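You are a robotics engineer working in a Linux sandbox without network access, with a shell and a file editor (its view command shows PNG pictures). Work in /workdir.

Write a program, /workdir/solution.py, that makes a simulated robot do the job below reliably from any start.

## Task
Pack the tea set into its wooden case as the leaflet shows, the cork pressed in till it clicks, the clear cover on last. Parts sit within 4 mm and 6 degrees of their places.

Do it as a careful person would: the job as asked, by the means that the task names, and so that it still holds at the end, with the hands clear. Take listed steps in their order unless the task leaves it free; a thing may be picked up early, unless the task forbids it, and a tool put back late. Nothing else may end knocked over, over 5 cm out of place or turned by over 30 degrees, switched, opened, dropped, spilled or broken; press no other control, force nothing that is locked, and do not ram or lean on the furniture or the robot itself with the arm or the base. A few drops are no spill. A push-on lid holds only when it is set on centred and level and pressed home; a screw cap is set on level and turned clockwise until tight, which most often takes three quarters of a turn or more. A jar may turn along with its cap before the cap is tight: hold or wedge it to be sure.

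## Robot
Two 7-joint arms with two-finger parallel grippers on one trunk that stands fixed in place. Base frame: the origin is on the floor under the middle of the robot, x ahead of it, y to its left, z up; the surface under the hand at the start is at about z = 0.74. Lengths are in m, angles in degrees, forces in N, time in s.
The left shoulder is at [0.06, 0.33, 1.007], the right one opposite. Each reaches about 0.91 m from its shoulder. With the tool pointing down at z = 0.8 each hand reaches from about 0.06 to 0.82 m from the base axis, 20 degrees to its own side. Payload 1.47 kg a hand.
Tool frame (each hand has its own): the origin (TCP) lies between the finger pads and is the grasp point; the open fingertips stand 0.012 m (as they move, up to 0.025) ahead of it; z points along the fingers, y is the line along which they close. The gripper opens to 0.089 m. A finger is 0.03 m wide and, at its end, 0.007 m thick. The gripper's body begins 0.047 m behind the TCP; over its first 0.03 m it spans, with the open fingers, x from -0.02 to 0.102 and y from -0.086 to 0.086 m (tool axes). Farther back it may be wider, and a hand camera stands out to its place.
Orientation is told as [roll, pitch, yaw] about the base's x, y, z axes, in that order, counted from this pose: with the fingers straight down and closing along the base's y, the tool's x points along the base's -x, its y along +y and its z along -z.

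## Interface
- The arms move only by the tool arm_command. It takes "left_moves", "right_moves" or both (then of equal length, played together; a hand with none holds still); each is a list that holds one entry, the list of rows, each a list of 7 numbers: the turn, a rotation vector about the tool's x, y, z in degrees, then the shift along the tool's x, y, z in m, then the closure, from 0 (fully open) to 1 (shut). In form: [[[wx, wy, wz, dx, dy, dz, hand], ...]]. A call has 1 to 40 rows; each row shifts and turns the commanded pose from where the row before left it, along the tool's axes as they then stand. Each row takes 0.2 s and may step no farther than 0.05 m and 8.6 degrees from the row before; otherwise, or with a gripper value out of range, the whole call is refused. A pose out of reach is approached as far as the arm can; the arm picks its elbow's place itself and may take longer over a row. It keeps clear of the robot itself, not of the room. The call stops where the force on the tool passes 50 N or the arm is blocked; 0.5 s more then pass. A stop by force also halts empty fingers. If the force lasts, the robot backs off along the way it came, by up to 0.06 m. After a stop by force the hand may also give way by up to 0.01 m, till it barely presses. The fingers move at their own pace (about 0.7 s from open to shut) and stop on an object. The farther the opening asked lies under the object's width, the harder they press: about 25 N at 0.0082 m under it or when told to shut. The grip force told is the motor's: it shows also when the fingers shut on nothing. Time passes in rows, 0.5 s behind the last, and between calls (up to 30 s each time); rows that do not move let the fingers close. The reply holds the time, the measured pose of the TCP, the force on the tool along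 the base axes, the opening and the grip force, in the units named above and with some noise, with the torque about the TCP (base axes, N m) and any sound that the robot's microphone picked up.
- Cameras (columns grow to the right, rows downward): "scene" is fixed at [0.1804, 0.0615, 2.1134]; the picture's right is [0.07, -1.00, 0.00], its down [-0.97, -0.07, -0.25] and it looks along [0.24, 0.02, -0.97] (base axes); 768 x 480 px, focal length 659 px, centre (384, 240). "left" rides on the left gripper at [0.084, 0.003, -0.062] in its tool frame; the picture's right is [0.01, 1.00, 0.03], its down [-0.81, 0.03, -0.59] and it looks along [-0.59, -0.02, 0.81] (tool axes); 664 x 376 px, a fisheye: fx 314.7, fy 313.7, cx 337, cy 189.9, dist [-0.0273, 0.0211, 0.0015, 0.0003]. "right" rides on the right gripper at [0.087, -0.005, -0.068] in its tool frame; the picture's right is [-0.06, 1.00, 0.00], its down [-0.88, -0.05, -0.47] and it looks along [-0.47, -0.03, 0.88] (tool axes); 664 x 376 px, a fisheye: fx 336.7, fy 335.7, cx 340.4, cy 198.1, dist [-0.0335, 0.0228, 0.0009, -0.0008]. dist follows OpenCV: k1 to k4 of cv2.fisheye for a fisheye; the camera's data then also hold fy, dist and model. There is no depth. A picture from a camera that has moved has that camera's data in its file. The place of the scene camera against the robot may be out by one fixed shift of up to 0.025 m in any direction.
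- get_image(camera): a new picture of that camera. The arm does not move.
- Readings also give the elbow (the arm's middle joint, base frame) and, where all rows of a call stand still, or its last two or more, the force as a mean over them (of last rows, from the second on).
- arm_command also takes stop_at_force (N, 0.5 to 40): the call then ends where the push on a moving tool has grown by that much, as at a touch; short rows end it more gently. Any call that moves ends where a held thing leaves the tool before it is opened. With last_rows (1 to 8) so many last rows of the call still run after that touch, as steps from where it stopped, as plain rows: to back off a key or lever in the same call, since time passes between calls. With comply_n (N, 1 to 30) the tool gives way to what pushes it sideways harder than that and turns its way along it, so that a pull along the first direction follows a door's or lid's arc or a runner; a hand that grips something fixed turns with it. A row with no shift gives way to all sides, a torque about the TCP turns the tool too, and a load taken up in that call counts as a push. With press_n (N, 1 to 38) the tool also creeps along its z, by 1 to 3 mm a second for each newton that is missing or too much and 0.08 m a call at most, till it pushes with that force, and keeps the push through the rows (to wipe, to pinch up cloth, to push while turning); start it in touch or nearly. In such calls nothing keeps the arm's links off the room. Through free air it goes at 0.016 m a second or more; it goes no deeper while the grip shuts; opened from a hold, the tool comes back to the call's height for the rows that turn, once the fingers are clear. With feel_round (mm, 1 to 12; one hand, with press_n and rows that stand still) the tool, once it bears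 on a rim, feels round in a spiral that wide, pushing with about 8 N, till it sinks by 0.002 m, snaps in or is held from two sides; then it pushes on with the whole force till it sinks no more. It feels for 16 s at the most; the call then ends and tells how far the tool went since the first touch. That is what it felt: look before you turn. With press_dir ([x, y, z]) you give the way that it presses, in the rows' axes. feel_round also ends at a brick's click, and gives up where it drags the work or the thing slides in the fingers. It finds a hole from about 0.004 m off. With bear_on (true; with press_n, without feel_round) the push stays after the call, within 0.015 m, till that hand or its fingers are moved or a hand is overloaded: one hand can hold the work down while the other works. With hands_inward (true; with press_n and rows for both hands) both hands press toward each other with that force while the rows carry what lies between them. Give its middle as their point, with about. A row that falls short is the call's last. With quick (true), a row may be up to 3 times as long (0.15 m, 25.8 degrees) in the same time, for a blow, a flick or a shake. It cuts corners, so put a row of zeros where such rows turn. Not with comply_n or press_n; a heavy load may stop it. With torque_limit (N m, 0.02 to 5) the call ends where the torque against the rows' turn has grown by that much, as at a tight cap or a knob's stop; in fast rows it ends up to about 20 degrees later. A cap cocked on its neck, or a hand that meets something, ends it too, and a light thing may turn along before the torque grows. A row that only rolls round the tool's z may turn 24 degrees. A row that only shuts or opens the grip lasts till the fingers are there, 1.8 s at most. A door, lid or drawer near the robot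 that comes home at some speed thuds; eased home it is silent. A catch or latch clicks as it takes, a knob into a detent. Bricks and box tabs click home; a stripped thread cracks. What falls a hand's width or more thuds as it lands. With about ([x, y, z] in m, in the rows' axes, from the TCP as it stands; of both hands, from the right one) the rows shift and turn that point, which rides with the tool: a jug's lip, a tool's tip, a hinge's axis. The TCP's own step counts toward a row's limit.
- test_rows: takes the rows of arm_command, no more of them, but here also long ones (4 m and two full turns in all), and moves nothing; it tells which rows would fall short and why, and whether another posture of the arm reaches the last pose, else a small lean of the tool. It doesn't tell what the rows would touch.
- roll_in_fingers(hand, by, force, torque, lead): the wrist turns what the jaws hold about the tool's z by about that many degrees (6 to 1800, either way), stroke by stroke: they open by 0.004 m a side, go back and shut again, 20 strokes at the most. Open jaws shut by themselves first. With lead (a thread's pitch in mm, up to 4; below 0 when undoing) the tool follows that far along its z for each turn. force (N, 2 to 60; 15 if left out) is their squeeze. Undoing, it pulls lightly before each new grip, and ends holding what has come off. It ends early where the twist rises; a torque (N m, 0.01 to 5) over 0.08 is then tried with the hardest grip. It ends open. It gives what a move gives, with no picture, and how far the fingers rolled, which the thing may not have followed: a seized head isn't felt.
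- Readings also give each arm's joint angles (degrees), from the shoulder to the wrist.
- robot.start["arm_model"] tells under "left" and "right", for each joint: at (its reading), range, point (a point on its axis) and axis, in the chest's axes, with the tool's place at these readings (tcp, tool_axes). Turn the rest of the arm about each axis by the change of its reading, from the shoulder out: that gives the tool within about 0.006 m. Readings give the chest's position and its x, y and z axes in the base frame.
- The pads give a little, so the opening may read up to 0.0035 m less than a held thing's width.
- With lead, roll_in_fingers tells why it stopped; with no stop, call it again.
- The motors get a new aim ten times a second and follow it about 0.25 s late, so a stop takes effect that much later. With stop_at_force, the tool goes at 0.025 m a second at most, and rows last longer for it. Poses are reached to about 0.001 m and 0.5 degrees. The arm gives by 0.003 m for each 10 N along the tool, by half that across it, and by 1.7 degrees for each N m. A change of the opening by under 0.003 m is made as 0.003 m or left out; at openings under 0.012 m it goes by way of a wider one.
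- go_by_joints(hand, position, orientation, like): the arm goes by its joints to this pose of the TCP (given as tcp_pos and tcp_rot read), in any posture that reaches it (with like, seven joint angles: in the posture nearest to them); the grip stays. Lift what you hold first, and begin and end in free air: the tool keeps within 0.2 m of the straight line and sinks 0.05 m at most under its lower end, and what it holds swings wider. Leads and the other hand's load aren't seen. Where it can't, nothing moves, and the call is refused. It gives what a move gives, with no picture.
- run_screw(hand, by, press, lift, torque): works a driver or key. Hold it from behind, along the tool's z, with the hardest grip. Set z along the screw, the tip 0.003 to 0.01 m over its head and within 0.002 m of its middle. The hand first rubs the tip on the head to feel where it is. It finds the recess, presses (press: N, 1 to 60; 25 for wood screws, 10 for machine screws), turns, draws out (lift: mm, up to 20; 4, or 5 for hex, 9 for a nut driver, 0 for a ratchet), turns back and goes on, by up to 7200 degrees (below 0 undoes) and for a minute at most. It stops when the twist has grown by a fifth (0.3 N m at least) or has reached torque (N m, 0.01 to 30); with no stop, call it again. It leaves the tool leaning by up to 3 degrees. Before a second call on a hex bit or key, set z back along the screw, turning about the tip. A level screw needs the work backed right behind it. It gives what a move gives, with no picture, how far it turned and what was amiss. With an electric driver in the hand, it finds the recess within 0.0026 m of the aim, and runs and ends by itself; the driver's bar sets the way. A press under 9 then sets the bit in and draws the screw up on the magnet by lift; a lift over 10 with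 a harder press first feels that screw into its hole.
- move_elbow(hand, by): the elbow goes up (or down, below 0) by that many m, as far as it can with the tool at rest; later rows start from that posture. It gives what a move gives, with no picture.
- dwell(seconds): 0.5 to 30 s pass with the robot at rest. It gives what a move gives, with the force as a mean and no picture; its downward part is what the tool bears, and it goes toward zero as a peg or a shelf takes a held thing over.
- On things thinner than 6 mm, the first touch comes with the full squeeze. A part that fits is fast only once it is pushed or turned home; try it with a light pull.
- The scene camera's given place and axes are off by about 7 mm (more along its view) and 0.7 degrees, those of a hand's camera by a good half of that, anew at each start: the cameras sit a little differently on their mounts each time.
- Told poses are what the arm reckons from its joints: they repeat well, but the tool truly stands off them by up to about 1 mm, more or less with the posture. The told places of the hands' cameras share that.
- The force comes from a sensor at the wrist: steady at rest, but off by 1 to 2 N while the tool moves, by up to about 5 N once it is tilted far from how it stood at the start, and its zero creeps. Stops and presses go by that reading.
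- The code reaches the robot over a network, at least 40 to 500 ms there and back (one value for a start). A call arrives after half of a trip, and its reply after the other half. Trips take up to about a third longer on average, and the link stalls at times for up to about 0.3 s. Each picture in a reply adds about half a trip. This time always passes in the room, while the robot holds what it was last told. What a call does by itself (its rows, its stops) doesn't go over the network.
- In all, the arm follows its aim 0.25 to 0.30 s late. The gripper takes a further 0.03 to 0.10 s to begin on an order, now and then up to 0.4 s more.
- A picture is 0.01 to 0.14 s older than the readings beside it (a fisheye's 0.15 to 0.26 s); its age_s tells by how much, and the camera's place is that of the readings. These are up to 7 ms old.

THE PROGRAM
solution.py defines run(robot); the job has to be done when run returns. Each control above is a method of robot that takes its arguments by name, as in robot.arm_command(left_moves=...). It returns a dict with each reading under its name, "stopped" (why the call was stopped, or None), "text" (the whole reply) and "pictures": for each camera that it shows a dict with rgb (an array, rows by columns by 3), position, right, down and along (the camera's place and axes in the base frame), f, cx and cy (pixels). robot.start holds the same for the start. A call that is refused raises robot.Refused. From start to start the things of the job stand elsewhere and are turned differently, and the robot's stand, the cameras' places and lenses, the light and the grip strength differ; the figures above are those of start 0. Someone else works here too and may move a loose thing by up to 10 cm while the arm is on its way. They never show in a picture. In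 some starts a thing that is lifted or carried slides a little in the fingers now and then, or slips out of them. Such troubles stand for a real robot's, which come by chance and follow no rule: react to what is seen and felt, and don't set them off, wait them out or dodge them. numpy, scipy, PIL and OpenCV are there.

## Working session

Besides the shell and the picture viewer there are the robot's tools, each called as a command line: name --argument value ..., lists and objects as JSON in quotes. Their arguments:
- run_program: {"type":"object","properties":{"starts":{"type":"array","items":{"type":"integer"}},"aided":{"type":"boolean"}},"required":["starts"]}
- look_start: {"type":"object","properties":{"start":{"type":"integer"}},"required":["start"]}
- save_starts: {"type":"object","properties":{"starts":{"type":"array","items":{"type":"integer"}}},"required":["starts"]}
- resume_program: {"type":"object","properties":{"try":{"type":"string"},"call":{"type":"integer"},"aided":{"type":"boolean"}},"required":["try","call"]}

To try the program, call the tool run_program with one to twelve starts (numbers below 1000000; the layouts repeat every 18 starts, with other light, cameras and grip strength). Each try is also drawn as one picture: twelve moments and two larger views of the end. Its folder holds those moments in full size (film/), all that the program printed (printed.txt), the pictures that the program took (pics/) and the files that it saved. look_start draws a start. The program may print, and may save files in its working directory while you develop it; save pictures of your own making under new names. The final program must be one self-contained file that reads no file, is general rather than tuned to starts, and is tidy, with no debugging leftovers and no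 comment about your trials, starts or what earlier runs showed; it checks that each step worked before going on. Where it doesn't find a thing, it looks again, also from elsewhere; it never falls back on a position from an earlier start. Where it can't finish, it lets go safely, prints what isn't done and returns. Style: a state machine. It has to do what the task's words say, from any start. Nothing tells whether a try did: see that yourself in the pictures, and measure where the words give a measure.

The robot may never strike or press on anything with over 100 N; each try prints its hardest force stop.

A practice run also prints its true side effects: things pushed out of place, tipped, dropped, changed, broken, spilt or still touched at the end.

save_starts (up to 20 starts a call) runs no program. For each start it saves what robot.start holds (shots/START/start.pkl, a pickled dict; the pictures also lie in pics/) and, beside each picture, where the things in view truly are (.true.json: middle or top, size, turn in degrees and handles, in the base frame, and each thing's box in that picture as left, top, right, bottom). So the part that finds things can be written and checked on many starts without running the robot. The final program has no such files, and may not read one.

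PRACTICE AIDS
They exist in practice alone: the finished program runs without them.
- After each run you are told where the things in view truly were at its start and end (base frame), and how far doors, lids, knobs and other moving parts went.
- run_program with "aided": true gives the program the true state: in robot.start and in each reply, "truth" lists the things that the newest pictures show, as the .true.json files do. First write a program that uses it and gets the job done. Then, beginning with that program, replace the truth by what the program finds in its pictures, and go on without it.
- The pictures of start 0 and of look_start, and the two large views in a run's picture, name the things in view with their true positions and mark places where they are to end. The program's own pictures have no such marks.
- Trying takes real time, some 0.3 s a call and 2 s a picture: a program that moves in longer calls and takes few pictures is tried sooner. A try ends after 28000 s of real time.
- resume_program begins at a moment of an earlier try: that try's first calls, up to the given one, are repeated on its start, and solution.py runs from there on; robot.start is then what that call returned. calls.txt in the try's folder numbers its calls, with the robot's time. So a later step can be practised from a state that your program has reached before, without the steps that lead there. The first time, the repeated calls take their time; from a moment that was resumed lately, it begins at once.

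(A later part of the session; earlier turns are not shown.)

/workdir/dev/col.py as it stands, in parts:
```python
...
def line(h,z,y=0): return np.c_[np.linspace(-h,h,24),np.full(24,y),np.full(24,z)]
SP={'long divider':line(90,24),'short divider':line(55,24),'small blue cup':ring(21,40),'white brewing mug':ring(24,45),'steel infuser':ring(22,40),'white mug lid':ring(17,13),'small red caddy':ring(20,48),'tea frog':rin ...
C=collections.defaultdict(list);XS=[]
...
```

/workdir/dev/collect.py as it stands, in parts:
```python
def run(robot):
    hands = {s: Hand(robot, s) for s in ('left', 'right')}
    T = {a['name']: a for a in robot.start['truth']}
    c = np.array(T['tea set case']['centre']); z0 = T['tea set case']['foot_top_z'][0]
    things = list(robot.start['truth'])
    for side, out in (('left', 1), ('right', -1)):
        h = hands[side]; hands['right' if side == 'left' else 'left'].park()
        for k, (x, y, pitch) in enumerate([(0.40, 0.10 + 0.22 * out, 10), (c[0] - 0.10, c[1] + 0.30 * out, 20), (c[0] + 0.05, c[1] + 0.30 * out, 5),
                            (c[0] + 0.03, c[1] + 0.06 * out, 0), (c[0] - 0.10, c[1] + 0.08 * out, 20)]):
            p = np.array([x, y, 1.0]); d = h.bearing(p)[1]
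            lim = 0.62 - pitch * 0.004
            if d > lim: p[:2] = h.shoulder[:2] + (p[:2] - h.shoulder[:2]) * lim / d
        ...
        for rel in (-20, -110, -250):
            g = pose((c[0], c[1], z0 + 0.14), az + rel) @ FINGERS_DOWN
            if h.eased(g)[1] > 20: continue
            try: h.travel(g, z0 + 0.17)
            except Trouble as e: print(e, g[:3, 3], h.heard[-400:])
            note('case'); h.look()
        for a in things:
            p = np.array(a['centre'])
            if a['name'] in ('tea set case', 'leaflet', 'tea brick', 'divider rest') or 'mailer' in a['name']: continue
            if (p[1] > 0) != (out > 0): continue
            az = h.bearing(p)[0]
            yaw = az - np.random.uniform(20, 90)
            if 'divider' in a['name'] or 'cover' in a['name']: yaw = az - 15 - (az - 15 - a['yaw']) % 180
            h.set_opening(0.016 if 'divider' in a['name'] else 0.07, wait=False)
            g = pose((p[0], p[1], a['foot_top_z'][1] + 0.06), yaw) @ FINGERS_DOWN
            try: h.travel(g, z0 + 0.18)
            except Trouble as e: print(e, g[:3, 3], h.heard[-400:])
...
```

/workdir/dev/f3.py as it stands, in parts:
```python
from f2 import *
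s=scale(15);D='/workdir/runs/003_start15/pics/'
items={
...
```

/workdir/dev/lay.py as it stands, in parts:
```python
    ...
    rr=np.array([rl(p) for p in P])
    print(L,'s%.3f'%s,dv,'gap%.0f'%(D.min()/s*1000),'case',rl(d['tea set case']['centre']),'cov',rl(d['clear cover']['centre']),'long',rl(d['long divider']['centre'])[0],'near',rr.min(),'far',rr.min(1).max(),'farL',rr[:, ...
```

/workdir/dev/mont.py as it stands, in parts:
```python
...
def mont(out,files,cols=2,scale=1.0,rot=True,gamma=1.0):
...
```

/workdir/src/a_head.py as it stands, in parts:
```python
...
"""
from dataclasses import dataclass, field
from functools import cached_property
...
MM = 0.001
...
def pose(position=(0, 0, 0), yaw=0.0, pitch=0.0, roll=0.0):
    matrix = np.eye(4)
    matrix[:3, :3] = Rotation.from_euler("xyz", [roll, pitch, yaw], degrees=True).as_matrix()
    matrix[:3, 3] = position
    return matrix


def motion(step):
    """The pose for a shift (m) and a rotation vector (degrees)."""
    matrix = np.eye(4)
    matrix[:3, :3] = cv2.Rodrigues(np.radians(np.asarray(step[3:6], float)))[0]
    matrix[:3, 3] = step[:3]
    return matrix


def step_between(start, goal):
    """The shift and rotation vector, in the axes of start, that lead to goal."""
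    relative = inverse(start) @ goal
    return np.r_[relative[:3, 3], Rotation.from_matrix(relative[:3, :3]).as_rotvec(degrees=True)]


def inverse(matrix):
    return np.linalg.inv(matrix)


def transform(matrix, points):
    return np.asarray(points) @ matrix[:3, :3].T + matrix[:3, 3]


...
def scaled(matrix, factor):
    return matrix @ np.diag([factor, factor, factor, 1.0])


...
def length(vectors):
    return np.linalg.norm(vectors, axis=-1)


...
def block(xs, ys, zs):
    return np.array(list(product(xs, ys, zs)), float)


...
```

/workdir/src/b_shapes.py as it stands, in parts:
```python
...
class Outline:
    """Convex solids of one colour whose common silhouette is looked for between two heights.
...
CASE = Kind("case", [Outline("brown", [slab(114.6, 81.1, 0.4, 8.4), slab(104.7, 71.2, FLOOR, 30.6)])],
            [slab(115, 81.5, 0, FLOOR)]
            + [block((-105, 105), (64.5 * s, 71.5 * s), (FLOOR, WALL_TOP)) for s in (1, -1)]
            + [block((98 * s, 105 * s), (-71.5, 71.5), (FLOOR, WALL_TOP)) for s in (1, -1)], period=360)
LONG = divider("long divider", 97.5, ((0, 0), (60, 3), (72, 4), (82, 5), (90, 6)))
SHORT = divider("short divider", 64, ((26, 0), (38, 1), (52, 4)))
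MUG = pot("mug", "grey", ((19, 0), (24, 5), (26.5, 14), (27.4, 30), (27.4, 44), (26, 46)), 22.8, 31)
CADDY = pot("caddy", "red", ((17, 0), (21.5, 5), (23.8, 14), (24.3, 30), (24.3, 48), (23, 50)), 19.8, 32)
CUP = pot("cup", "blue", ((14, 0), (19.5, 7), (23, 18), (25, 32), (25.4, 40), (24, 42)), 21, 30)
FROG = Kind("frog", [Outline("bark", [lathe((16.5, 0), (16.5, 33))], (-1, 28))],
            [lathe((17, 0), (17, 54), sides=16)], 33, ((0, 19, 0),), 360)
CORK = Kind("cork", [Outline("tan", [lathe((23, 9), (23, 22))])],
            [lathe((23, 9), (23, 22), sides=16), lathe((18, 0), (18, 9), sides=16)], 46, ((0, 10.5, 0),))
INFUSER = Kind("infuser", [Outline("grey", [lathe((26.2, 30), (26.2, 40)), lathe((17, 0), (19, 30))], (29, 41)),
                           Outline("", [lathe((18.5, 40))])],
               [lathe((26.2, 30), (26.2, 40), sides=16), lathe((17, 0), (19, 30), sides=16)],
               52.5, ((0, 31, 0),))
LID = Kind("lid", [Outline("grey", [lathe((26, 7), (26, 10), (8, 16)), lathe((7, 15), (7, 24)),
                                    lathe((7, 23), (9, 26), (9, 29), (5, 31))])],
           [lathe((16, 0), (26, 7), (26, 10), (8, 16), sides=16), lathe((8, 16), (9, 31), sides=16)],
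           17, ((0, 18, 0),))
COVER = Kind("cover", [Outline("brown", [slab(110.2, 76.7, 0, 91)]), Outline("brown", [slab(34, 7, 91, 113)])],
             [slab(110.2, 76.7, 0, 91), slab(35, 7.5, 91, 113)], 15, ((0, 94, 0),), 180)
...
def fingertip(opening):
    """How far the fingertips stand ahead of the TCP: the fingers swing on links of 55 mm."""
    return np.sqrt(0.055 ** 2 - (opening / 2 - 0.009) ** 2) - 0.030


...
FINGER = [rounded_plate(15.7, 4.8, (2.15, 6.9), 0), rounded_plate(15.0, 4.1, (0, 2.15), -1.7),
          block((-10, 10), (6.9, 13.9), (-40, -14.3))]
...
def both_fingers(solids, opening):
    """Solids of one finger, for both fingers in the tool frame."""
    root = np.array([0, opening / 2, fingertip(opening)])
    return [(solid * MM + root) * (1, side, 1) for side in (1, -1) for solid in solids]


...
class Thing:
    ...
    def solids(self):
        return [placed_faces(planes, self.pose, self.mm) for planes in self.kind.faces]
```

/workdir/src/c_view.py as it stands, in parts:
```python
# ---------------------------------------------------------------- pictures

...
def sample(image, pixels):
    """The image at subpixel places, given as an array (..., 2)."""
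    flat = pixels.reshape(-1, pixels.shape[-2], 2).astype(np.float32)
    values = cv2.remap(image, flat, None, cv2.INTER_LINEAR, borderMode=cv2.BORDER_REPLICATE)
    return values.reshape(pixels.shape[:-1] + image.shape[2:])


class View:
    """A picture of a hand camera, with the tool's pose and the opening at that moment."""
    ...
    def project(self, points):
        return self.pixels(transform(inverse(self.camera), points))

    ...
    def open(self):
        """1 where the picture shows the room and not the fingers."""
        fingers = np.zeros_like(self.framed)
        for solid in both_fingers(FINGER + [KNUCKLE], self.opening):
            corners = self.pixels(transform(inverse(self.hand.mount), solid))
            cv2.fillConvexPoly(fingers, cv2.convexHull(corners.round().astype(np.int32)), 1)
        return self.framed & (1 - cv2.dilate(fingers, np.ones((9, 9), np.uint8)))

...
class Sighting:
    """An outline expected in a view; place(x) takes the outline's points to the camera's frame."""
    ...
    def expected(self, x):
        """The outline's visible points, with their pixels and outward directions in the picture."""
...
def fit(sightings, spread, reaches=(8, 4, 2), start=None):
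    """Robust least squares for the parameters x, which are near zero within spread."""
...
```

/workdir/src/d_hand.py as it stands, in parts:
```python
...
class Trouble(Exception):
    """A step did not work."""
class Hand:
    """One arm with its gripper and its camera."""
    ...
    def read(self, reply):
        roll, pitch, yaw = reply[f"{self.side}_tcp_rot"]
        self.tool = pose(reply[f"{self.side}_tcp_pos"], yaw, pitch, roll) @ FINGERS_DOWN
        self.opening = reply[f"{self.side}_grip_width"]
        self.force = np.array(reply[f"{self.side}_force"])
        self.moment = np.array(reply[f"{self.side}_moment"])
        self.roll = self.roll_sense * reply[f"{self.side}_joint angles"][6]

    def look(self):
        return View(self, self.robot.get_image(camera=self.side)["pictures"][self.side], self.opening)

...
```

```bash
cd /workdir; cat > src/e_calib.py <<'EOF'
# ---------------------------------------------------------------- calibration

MOUNT_SPREAD = (5 * MM, 5 * MM, 7 * MM, 0.35, 0.35, 0.35)


def blended(views):
    """One view for each opening: the mean of its pictures, in which only the fingers stay sharp."""
    groups = {}
    for view in views:
        groups.setdefault(round(view.opening, 2), []).append(view)
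    blends = []
    for group in groups.values():
        blend = copy(group[0])
        blend.rgb = np.mean([view.rgb for view in group], axis=0, dtype=np.float32)
        blend.opening = np.mean([view.opening for view in group])
        blends.append(blend)
    return blends


def finger_sightings(blends, mount):
    """The fingers in the blended views, where mount(x) is the camera's pose on the tool."""
    return [Sighting(view, Outline("dark", both_fingers(FINGER, view.opening), (fingertip(view.opening) - 0.028, 1)),
                     lambda x: inverse(mount(x))) for view in blends]


def calibrate_on_fingers(hand, blends):
    """Finds where the camera sits from where the fingers show, and takes their grey as white."""
    sightings = finger_sightings(blends, lambda x: hand.told_mount @ motion(x))
    shifts = block(*(np.arange(-size, size + 1, 1.5) * MM for size in (12, 12, 18)))
    contrast = np.zeros(len(shifts))
    for sighting in sightings:
        view = sighting.view
        points, _, outward = sighting.expected(np.zeros(6))
        pixels = view.pixels(transform(inverse(hand.told_mount), points) - shifts[:, None])
        light = cv2.GaussianBlur(np.log(view.rgb.max(axis=2) + 10), (0, 0), 1.5)
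        contrast += np.clip(sample(light, pixels + 3 * outward) - sample(light, pixels - 3 * outward), -0.5, 0.5).sum(axis=1)
    found = fit(sightings, MOUNT_SPREAD, (6, 3, 2), np.r_[shifts[contrast.argmax()], 0, 0, 0])
    if found.support < 0.6:
        raise Trouble(f"the {hand.side} camera does not show the fingers clearly")
    hand.mount = hand.told_mount @ motion(found.x)
    flanks = [np.concatenate(both_fingers([block((15.7,), (3.5, 4.5, 5.5), range(-24, -5))], view.opening))
              for view in blends]
    grey = np.median(np.concatenate([sample(view.rgb, view.pixels(transform(inverse(hand.mount), points)))
                                     for view, points in zip(blends, flanks)]), axis=0)
    hand.white = np.float32(grey.mean() / grey)


def calibrate_on_case(case, views, blends):
    """Fits the case's pose, the set's scale and both cameras' mounts to all views together."""
    hands = list(blends)

    def mount(hand):
        first = 5 + 6 * hands.index(hand)
        return lambda x: hand.told_mount @ motion(x[first:first + 6])

    def in_camera(view):
        return lambda x: inverse(view.tool @ mount(view.hand)(x)) @ scaled(case.pose @ pose(x[:3], x[3]), case.mm * (1 + x[4]))

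    sightings = [Sighting(view, CASE.outlines[0], in_camera(view)) for view in views]
    for hand in hands:
        sightings += finger_sightings(blends[hand], mount(hand)) * 3
    start = np.r_[np.zeros(5), np.concatenate([step_between(hand.told_mount, hand.mount) for hand in hands])]
    found = fit(sightings, (0.02, 0.02, 0.02, 5, 0.1) + MOUNT_SPREAD * len(hands), (16, 10, 6, 3, 2), start)
    for hand in hands:
        hand.mount = mount(hand)(found.x)
    case.pose, case.mm = case.pose @ pose(found.x[:3], found.x[3]), case.mm * (1 + found.x[4])
    return found


EOF
sed -i 's/^from dataclasses import/from copy import copy\nfrom dataclasses import/' src/a_head.py
cat > dev/L.py <<'EOF'
"""offline loader: from L import *  gives the solution's names and Run(dir)"""
import glob,pickle,json,os,sys,time
for _f in sorted(glob.glob('/workdir/src/*.py')): exec(compile(open(_f).read(),_f,'exec'))
np.set_printoptions(suppress=True,precision=3,linewidth=220)
NAMES={'long divider':LONG,'short divider':SHORT,'small blue cup':CUP,'white brewing mug':MUG,'steel infuser':INFUSER,'white mug lid':LID,'small red caddy':CADDY,'tea frog':FROG,'clear cover':COVER,'cork stopper':CORK,'tea set case':CASE}
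def true_scale(start):
    t=json.load(open(f'/workdir/shots/{start%18}/pics/000_scene.true.json'))['things']
    nom={'long divider':[195,5,28],'short divider':[128],'tea set case':[230,163,31],'divider rest':[110,125,14],'clear cover':[220.4,153.4,113]}
    a=[(x['size'][i]*1000,n) for x in t if x['name'] in nom for i,n in enumerate(nom[x['name']])]
    return (max((u-0.5)/n for u,n in a)+min((u+0.5)/n for u,n in a))/2
class Run:
    def __init__(s,d):
        s.dir=d=d if d.startswith('/') else '/workdir/runs/'+d; s.n=int(d.split('start')[-1].split('_')[0]); s.mm=true_scale(s.n)*MM
        s.start,s.log=pickle.load(open(d+'/log.pkl','rb')); s.start['pictures']=s.start['pics']
        for c,p in s.start['pics'].items(): p['rgb']=cv2.imread(f'{d}/pics/000_{c}.png')[:,:,::-1].copy()
        s.hands={h:Hand(s,h) for h in ('left','right')}
        fs=sorted([f for f in glob.glob(d+'/pics/*.png') if '/000_' not in f],key=lambda f:int(os.path.basename(f).split('_')[0]))
        s.shots=[];last=s.start;tag='';k=0;s.truth=list(s.start.get('truth') or [])
        for e in s.log:
            if e['call']=='note': tag=e['text']
            elif e['call']=='get_image':
                c=e['kw']['camera'];s.shots.append(dict(tag=tag,cam=c,file=fs[k] if k<len(fs) else None,pic=e['pics'][c],w=last.get(c+'_grip_width'),truth=e.get('truth'),stack=e['stack'],n=e['n'],last=last));k+=1
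                for a in e.get('truth') or []:
                    if tag=='survey' and not any(a['name']==b['name'] and length(np.array(a['centre'])-b['centre'])<0.005 for b in s.truth): s.truth.append(a)
            elif 't' in e: last=e
    def view(s,sh):
        if isinstance(sh,int): sh=[x for x in s.shots if x['n']==sh][0]
        v=View(s.hands[sh['cam']],dict(sh['pic'],rgb=cv2.imread(sh['file'])[:,:,::-1].copy()),sh['w']);v.shot=sh;return v
    def views(s,tag): return [s.view(x) for x in s.shots if x['tag'].startswith(tag)]
    def things(s,truth=None):
        return [Thing(NAMES[a['name']],pose((*a['centre'][:2],a['foot_top_z'][0]),a['yaw']),s.mm) for a in truth or s.truth if a['name'] in NAMES]
COL=sorted(glob.glob('/workdir/runs/00[78]_start*'),key=lambda d:int(d.split('start')[-1]))
def show(view,things=(),z=2,g=0.7,crop=None,blockers=True):
    im=cv2.resize((255*(view.rgb[:,:,::-1]/255.)**g).astype(np.uint8),None,fx=z,fy=z,interpolation=cv2.INTER_CUBIC)
    for t in things:
        for o in t.kind.outlines:
            _,px,n=Sighting(view,o,lambda x:inverse(view.camera)@scaled(t.pose,t.mm),[s for u in things if u is not t and blockers and u.kind is not COVER for s in u.solids()]).expected(0)
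            for u in (px+.5)*z-.5: cv2.circle(im,(int(u[0]*16),int(u[1]*16)),12,(0,255,255),-1,cv2.LINE_AA,4)
    if crop is not None:
        c=(view.project(things[0].points([[0,0,things[0].kind.height/2]]))[0]+.5)*z
        im=cv2.getRectSubPix(im,crop,(float(c[0]),float(c[1])))
    return im[::-1,::-1].copy()
def sheet(ims,cols,out='/workdir/my/a.png',scale=1):
    from mont import mont
    mont(out,ims,cols,scale,rot=False)
def label(im,t): cv2.putText(im,str(t),(4,16),0,0.5,(255,255,255),2);cv2.putText(im,str(t),(4,16),0,0.5,(0,0,255),1);return im
EOF
cat > dev/t1.py <<'EOF'
from L import *
E=[]
for d in COL:
    r=Run(d);V=r.views('survey');C=r.views('case');t=time.time()
    B={h:blended([v for v in V+C if v.hand is h]) for h in r.hands.values()}
    for h in B: calibrate_on_fingers(h,B[h])
    m0=[step_between(h.told_mount,h.mount) for h in B]
    true=[t for t in r.things() if t.kind is CASE][0]
    case=Thing(CASE,true.pose@pose((.004,-.003,.005),2),MM)
    f=calibrate_on_case(case,V+C,B)
    m1=[step_between(h.told_mount,h.mount) for h in B];k=np.r_[[1000]*3,[1]*3]
    e=step_between(true.pose,case.pose)*k
    print(r.n,'sup %.2f'%f.support,'err',e[[0,1,2,5]].round(1),'s%% %.2f'%((case.mm/r.mm-1)*100),'L',(m1[0]*k).round(1),((m1[0]-m0[0])*k).round(1),'R',(m1[1]*k).round(1),((m1[1]-m0[1])*k).round(1),'%.1fs'%(time.time()-t))
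    E+= [np.r_[a*k,(a-b)*k] for a,b in zip(m1,m0)]
print(np.mean(E,0),np.std(E,0))
EOF
cd dev; python3 t1.py
```

```text
0 sup 0.70 err [1.4 1.2 1.  0.1] s% -3.82 L [ 0.8  1.  -1.6 -0.1 -0.4  0.2] [ 1.4 -0.5  0.3 -0.3 -0.7 -0. ] R [-3.3  3.8  2.1 -1.1  0.6  0.4] [-0.3 -1.6  0.7 -0.9  0.1  0. ] 1.8s
1 sup 0.68 err [-3.5  2.9 -0.5  0.6] s% -2.44 L [ 1.6  2.1 -3.2  0.2  0.   0.5] [-0.1  0.2 -0.2  0.1  0.1  0.1] R [ 1.7  1.8 -0.8 -0.2 -0.4  0.4] [ 0.5 -0.4  0.1 -0.2 -0.2  0.2] 1.7s
2 sup 0.88 err [ 0.6 -0.1  0.7  0.3] s% 0.02 L [0.5 7.6 3.3 0.2 0.2 0. ] [ 0.   0.3 -0.1  0.2 -0.  -0. ] R [ 2.3 -0.9 -7.2  0.5  0.1 -0.2] [ 0.2  0.6 -0.2  0.3 -0.1 -0.1] 1.7s
3 sup 0.89 err [-0.7  0.1  0.5  0.5] s% 0.13 L [-2.5 -1.1 -3.6 -0.1  0.1  0.1] [-0.4 -0.1  0.1 -0.   0.2 -0. ] R [2.1 3.2 5.1 0.3 0.2 0.2] [-0.4  0.4 -0.2  0.2  0.2 -0.1] 1.8s
4 sup 0.88 err [-0.1  0.6 -0.  -0. ] s% 0.12 L [-0.1  4.6 -2.4 -0.8 -0.2  0.1] [ 0.3 -1.1  0.4 -0.6 -0.1  0. ] R [-2.6 -1.4 -4.5 -0.   0.5 -0. ] [-0.7 -0.3  0.2 -0.1  0.3 -0.2] 1.9s
5 sup 0.90 err [-0.  -0.8  0.5  0.4] s% -0.04 L [-0.8  4.5 -1.5  0.2 -0.2  0.1] [ 0.1  0.2 -0.2  0.1 -0.   0. ] R [-2.   6.6 -4.5  0.1  0.2 -0.3] [-0.3  0.4 -0.1  0.2  0.2 -0. ] 1.8s
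6 sup 0.85 err [-0.6 -0.7 -0.7  0.3] s% 0.08 L [ 2.8  0.8  7.9 -0.2 -0.3  0.2] [ 0.1 -0.2  0.2 -0.1 -0.   0.1] R [ 4.4 -2.1  4.   0.3  0.2  0.3] [-0.3  0.4 -0.3  0.2  0.2  0. ] 1.9s
7 sup 0.90 err [-0.1 -0.4  1.1 -0.2] s% -0.03 L [-2.3  2.7 -5.7  0.1  0.2  0.1] [ 0.1  0.2 -0.1  0.1 -0.1 -0. ] R [-5.1  1.1 -1.2 -0.4  0.3 -0.1] [-0.2 -0.7  0.3 -0.4  0.1  0. ] 1.5s
8 sup 0.89 err [ 0.1  0.1  0.5 -0.1] s% -0.10 L [-3.4  1.4  0.8  0.  -0.2  0.2] [ 0.4 -0.3  0.1 -0.1 -0.2  0. ] R [  3.8  -0.6 -13.7  -0.5   0.2   0.1] [-0.2 -0.7  0.3 -0.4  0.1  0. ] 1.6s
9 sup 0.85 err [-1.   0.5  1.1 -0.2] s% 0.13 L [ 1.9  1.1 -2.   0.   0.2 -0.2] [-0.3 -0.1 -0.1 -0.   0.1  0. ] R [ 1.9 -0.8 -5.7  0.3  0.4  0.1] [-0.3  0.3  0.1  0.1  0.1 -0.1] 1.9s
10 sup 0.62 err [0.3 1.4 5.7 0.2] s% -7.00 L [ 0.3 -1.4  0.2 -0.7  0.2  0.3] [-0.2 -1.2  0.6 -0.7  0.1  0.1] R [-0.2  2.2  1.8  0.5 -0.6  0.4] [ 0.9  1.  -0.4  0.6 -0.4  0.2] 1.9s
11 sup 0.90 err [ 0.3 -0.6  0.9 -0.4] s% 0.06 L [-1.8 -0.   8.7 -0.  -0.   0.3] [ 0.1  0.1 -0.   0.  -0.   0. ] R [ 3.1  2.4 -3.  -0.3  0.1  0.3] [ 0.1 -0.3  0.2 -0.1 -0.1 -0.1] 2.0s
12 sup 0.91 err [ 0.  -0.5  1.   0. ] s% -0.03 L [ 1.   2.5 -6.2  0.1 -0.1 -0.3] [-0.   0.3 -0.2  0.2  0.   0.1] R [-1.2  1.5 -2.7 -0.2 -0.1  0.1] [ 0.2 -0.5  0.2 -0.2 -0.1 -0.1] 1.9s
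14 sup 0.89 err [ 0.4 -0.1  0.3 -0.1] s% 0.08 L [-1.3 -0.8  1.4 -0.2  0.1  0.4] [-0.1 -0.5  0.1 -0.3  0.1  0.1] R [ 2.1  1.5  0.1 -0.1  0.  -0.5] [-0.2 -0.3  0.2 -0.2  0.1 -0.1] 1.9s
17 sup 0.88 err [0.6 0.3 1.3 0.1] s% -0.06 L [-1.1  2.4  1.5 -0.1  0.   0.5] [ 0.1 -0.2  0.  -0.1 -0.   0. ] R [-1.3  5.8  2.3 -0.2  0.3  0.2] [-0.4 -0.1  0.  -0.1  0.2 -0.1] 1.9s
[ 0.038  1.713 -1.011 -0.085  0.051  0.129  0.008 -0.148  0.063 -0.079 -0.002  0.004] [2.321 2.403 4.548 0.348 0.265 0.235 0.407 0.543 0.239 0.304 0.186 0.082]
```

```bash
cd /workdir && ls && wc -l src/*.py dev/*.py && cat src/a_head.py src/b_shapes.py
```

```text
dev
my
pics
runs
shots
solution.py
src
start0
  124 src/a_head.py
  139 src/b_shapes.py
  222 src/c_view.py
  157 src/d_hand.py
   69 src/e_calib.py
   46 dev/L.py
   40 dev/ba.py
   27 dev/base.py
   40 dev/col.py
   39 dev/collect.py
   18 dev/colplot.py
   16 dev/f1.py
   38 dev/f2.py
   28 dev/f3.py
   76 dev/geo.py
   35 dev/hooks.py
   22 dev/lay.py
   16 dev/mont.py
   27 dev/off.py
   15 dev/t1.py
 1194 total
"""Packs the tea set into its wooden case, step by step as the leaflet shows.

The hand cameras are calibrated on the fingers and on the case. Parts are found by colour and
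shape, then measured by fitting their outlines. A state machine (Packer) takes each part through
locate, pick, carry, set down and check, and goes back a state where a check fails.

Poses are 4 x 4 matrices in the base frame. A part's origin is the middle of its underside.
Shapes are given in mm for a case 230 mm long; the set's real scale is measured.
"""
from copy import copy
from dataclasses import dataclass, field
from functools import cached_property
from itertools import combinations, permutations, product

import cv2
import numpy as np
from scipy.ndimage import gaussian_filter1d
from scipy.spatial import ConvexHull
from scipy.spatial.transform import Rotation

MM = 0.001
UP = np.array([0.0, 0.0, 1.0])
FINGERS_DOWN = np.diag([-1.0, 1.0, -1.0, 1.0])


# ---------------------------------------------------------------- geometry

def pose(position=(0, 0, 0), yaw=0.0, pitch=0.0, roll=0.0):
    matrix = np.eye(4)
    matrix[:3, :3] = Rotation.from_euler("xyz", [roll, pitch, yaw], degrees=True).as_matrix()
    matrix[:3, 3] = position
    return matrix


def motion(step):
    """The pose for a shift (m) and a rotation vector (degrees)."""
    matrix = np.eye(4)
    matrix[:3, :3] = cv2.Rodrigues(np.radians(np.asarray(step[3:6], float)))[0]
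    matrix[:3, 3] = step[:3]
    return matrix


def step_between(start, goal):
    """The shift and rotation vector, in the axes of start, that lead to goal."""
    relative = inverse(start) @ goal
    return np.r_[relative[:3, 3], Rotation.from_matrix(relative[:3, :3]).as_rotvec(degrees=True)]


def inverse(matrix):
    return np.linalg.inv(matrix)


def transform(matrix, points):
    return np.asarray(points) @ matrix[:3, :3].T + matrix[:3, 3]


def shifted(matrix, shift):
    moved = matrix.copy()
    moved[:3, 3] += shift
    return moved


def raised(matrix, height):
    return shifted(matrix, UP * height)


def at_height(matrix, z):
    return raised(matrix, z - matrix[2, 3])


def scaled(matrix, factor):
    return matrix @ np.diag([factor, factor, factor, 1.0])


def yaw_of(matrix):
    return np.degrees(np.arctan2(matrix[1, 0] - matrix[0, 1], matrix[0, 0] + matrix[1, 1]))


def tilt_of(matrix):
    return np.degrees(np.arccos(np.clip(matrix[2, 2], -1, 1)))


def wrapped(angle, period=360.0):
    return (angle + period / 2) % period - period / 2


def length(vectors):
    return np.linalg.norm(vectors, axis=-1)


def unit(vectors):
    return vectors / (length(vectors)[..., None] + 1e-12)


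def block(xs, ys, zs):
    return np.array(list(product(xs, ys, zs)), float)


def slab(half_x, half_y, bottom, top):
    return block((-half_x, half_x), (-half_y, half_y), (bottom, top))


def lathe(*profile, sides=48):
    """The corners of a round solid with the given (radius, height) profile."""
    angles = np.linspace(0, 2 * np.pi, sides, endpoint=False)
    return np.concatenate([np.c_[r * np.cos(angles), r * np.sin(angles), np.full(sides, z)]
                           for r, z in profile])


def faces(solid):
    """The planes that bound a convex solid, as rows (normal, offset), negative inside."""
    return np.unique(ConvexHull(solid).equations.round(6), axis=0)


def placed_faces(planes, matrix, scale=1.0):
    normals = planes[:, :3] @ matrix[:3, :3].T
    return np.c_[normals, planes[:, 3] * scale - normals @ matrix[:3, 3]]


def clearance(points, solids):
    """How far the nearest of the points stays outside the solids (given by their faces)."""
    return min(((points @ s[:, :3].T + s[:, 3]).max(axis=1).min() for s in solids), default=1.0)


# ---------------------------------------------------------------- the parts and the gripper

@dataclass(eq=False)
class Outline:
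    """Convex solids of one colour whose common silhouette is looked for between two heights.

    Without a colour, it is the near lip of a mouth: an edge with a darker inside.
    """
    colour: str
    solids: list
    heights: tuple = (-np.inf, np.inf)


@dataclass(eq=False)
class Kind:
    name: str
    outlines: list
    bulk: list              # convex solids that block the view and the hand
    width: float = 0.0      # between the pads
    grips: tuple = ()       # (offset along the part, height of the fingertips, cost)
    period: float = 15.0    # the turn after which it looks the same

    @cached_property
    def faces(self):
        return [faces(solid) for solid in self.bulk]

    @cached_property
    def corners(self):
        return np.concatenate(self.bulk)

    @cached_property
    def height(self):
        return self.corners[:, 2].max()

    @cached_property
    def radius(self):
        return length(self.corners[:, :2]).max()

    @property
    def colour(self):
        return self.outlines[0].colour


def pot(name, colour, profile, mouth, fingertips):
    top = profile[-1][1]
    outlines = [Outline(colour, [lathe(*profile)], (20, top + 1)), Outline("", [lathe((mouth, top - 1))])]
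    return Kind(name, outlines, [lathe(*profile, sides=16)], 2 * max(profile)[0], ((0, fingertips, 0),))


def divider(name, half, offsets):
    grips = tuple((side * offset, fingertips, cost + extra)
                  for offset, cost in offsets for side in {np.sign(offset), -np.sign(offset)}
                  for fingertips, extra in ((11, 0), (17.5, 1)))
    plate = [slab(half, 2.5, 0, 28)]
    return Kind(name, [Outline("tan", plate, (10, 29))], plate, 5, grips, 180)


FLOOR, WALL_TOP, CELL = 8.0, 31.0, 67.0
CASE = Kind("case", [Outline("brown", [slab(114.6, 81.1, 0.4, 8.4), slab(104.7, 71.2, FLOOR, 30.6)])],
            [slab(115, 81.5, 0, FLOOR)]
            + [block((-105, 105), (64.5 * s, 71.5 * s), (FLOOR, WALL_TOP)) for s in (1, -1)]
            + [block((98 * s, 105 * s), (-71.5, 71.5), (FLOOR, WALL_TOP)) for s in (1, -1)], period=360)
LONG = divider("long divider", 97.5, ((0, 0), (60, 3), (72, 4), (82, 5), (90, 6)))
SHORT = divider("short divider", 64, ((26, 0), (38, 1), (52, 4)))
MUG = pot("mug", "grey", ((19, 0), (24, 5), (26.5, 14), (27.4, 30), (27.4, 44), (26, 46)), 22.8, 31)
CADDY = pot("caddy", "red", ((17, 0), (21.5, 5), (23.8, 14), (24.3, 30), (24.3, 48), (23, 50)), 19.8, 32)
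CUP = pot("cup", "blue", ((14, 0), (19.5, 7), (23, 18), (25, 32), (25.4, 40), (24, 42)), 21, 30)
FROG = Kind("frog", [Outline("bark", [lathe((16.5, 0), (16.5, 33))], (-1, 28))],
            [lathe((17, 0), (17, 54), sides=16)], 33, ((0, 19, 0),), 360)
CORK = Kind("cork", [Outline("tan", [lathe((23, 9), (23, 22))])],
            [lathe((23, 9), (23, 22), sides=16), lathe((18, 0), (18, 9), sides=16)], 46, ((0, 10.5, 0),))
INFUSER = Kind("infuser", [Outline("grey", [lathe((26.2, 30), (26.2, 40)), lathe((17, 0), (19, 30))], (29, 41)),
                           Outline("", [lathe((18.5, 40))])],
               [lathe((26.2, 30), (26.2, 40), sides=16), lathe((17, 0), (19, 30), sides=16)],
               52.5, ((0, 31, 0),))
LID = Kind("lid", [Outline("grey", [lathe((26, 7), (26, 10), (8, 16)), lathe((7, 15), (7, 24)),
                                    lathe((7, 23), (9, 26), (9, 29), (5, 31))])],
           [lathe((16, 0), (26, 7), (26, 10), (8, 16), sides=16), lathe((8, 16), (9, 31), sides=16)],
           17, ((0, 18, 0),))
COVER = Kind("cover", [Outline("brown", [slab(110.2, 76.7, 0, 91)]), Outline("brown", [slab(34, 7, 91, 113)])],
             [slab(110.2, 76.7, 0, 91), slab(35, 7.5, 91, 113)], 15, ((0, 94, 0),), 180)

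FULL_OPENING = 0.0888


def fingertip(opening):
    """How far the fingertips stand ahead of the TCP: the fingers swing on links of 55 mm."""
    return np.sqrt(0.055 ** 2 - (opening / 2 - 0.009) ** 2) - 0.030


def rounded_plate(half, radius, ys, end):
    angles = np.linspace(0, np.pi / 2, 5)
    edge = [(half - radius * (1 - np.cos(a)), end - radius * (1 - np.sin(a))) for a in angles] + [(half, -40)]
    return np.array([(side * x, y, z) for x, z in edge for side in (1, -1) for y in ys])


# One finger, in mm from the middle of its tip's inner edge.
FINGER = [rounded_plate(15.7, 4.8, (2.15, 6.9), 0), rounded_plate(15.0, 4.1, (0, 2.15), -1.7),
          block((-10, 10), (6.9, 13.9), (-40, -14.3))]
KNUCKLE = np.r_[block((-20, 20), (1, 16), (-31,)), block((-20, 20), (-25, 44), (-62, -90))]
CAMERA_BODY = block((0.02, 0.06, 0.112), (-0.025, 0, 0.025), (-0.045, -0.09))


def both_fingers(solids, opening):
    """Solids of one finger, for both fingers in the tool frame."""
    root = np.array([0, opening / 2, fingertip(opening)])
    return [(solid * MM + root) * (1, side, 1) for side in (1, -1) for solid in solids]


def hand_points(opening):
    """Points on the surface of the gripper in the tool frame, to test for room."""
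    across = np.linspace(-1, 1, 9)
    finger = [block(15.5 * across, (0, 3.5, 7), (0, -7, -14, -24)), block(10 * across, (10.5, 14), (-13, -22, -31)),
              block(20 * across[::2], (18,), (-33,)), block(20 * across[::2], (31,), (-48,)),
              block(20 * across[::2], (44,), (-60, -90))]
    return np.concatenate(both_fingers(finger, opening) + [CAMERA_BODY])


@dataclass(eq=False)
class Thing:
    kind: Kind
    pose: np.ndarray
    mm: float               # the length of one of its shape's millimetres
    seat: np.ndarray = field(default=None)  # its place in the case's frame, once it has one

    @property
    def position(self):
        return self.pose[:3, 3]

    def points(self, points):
        return transform(self.pose, np.asarray(points, float) * self.mm)

    def top(self):
        return self.points(self.kind.corners)[:, 2].max()

    def solids(self):
        return [placed_faces(planes, self.pose, self.mm) for planes in self.kind.faces]
```

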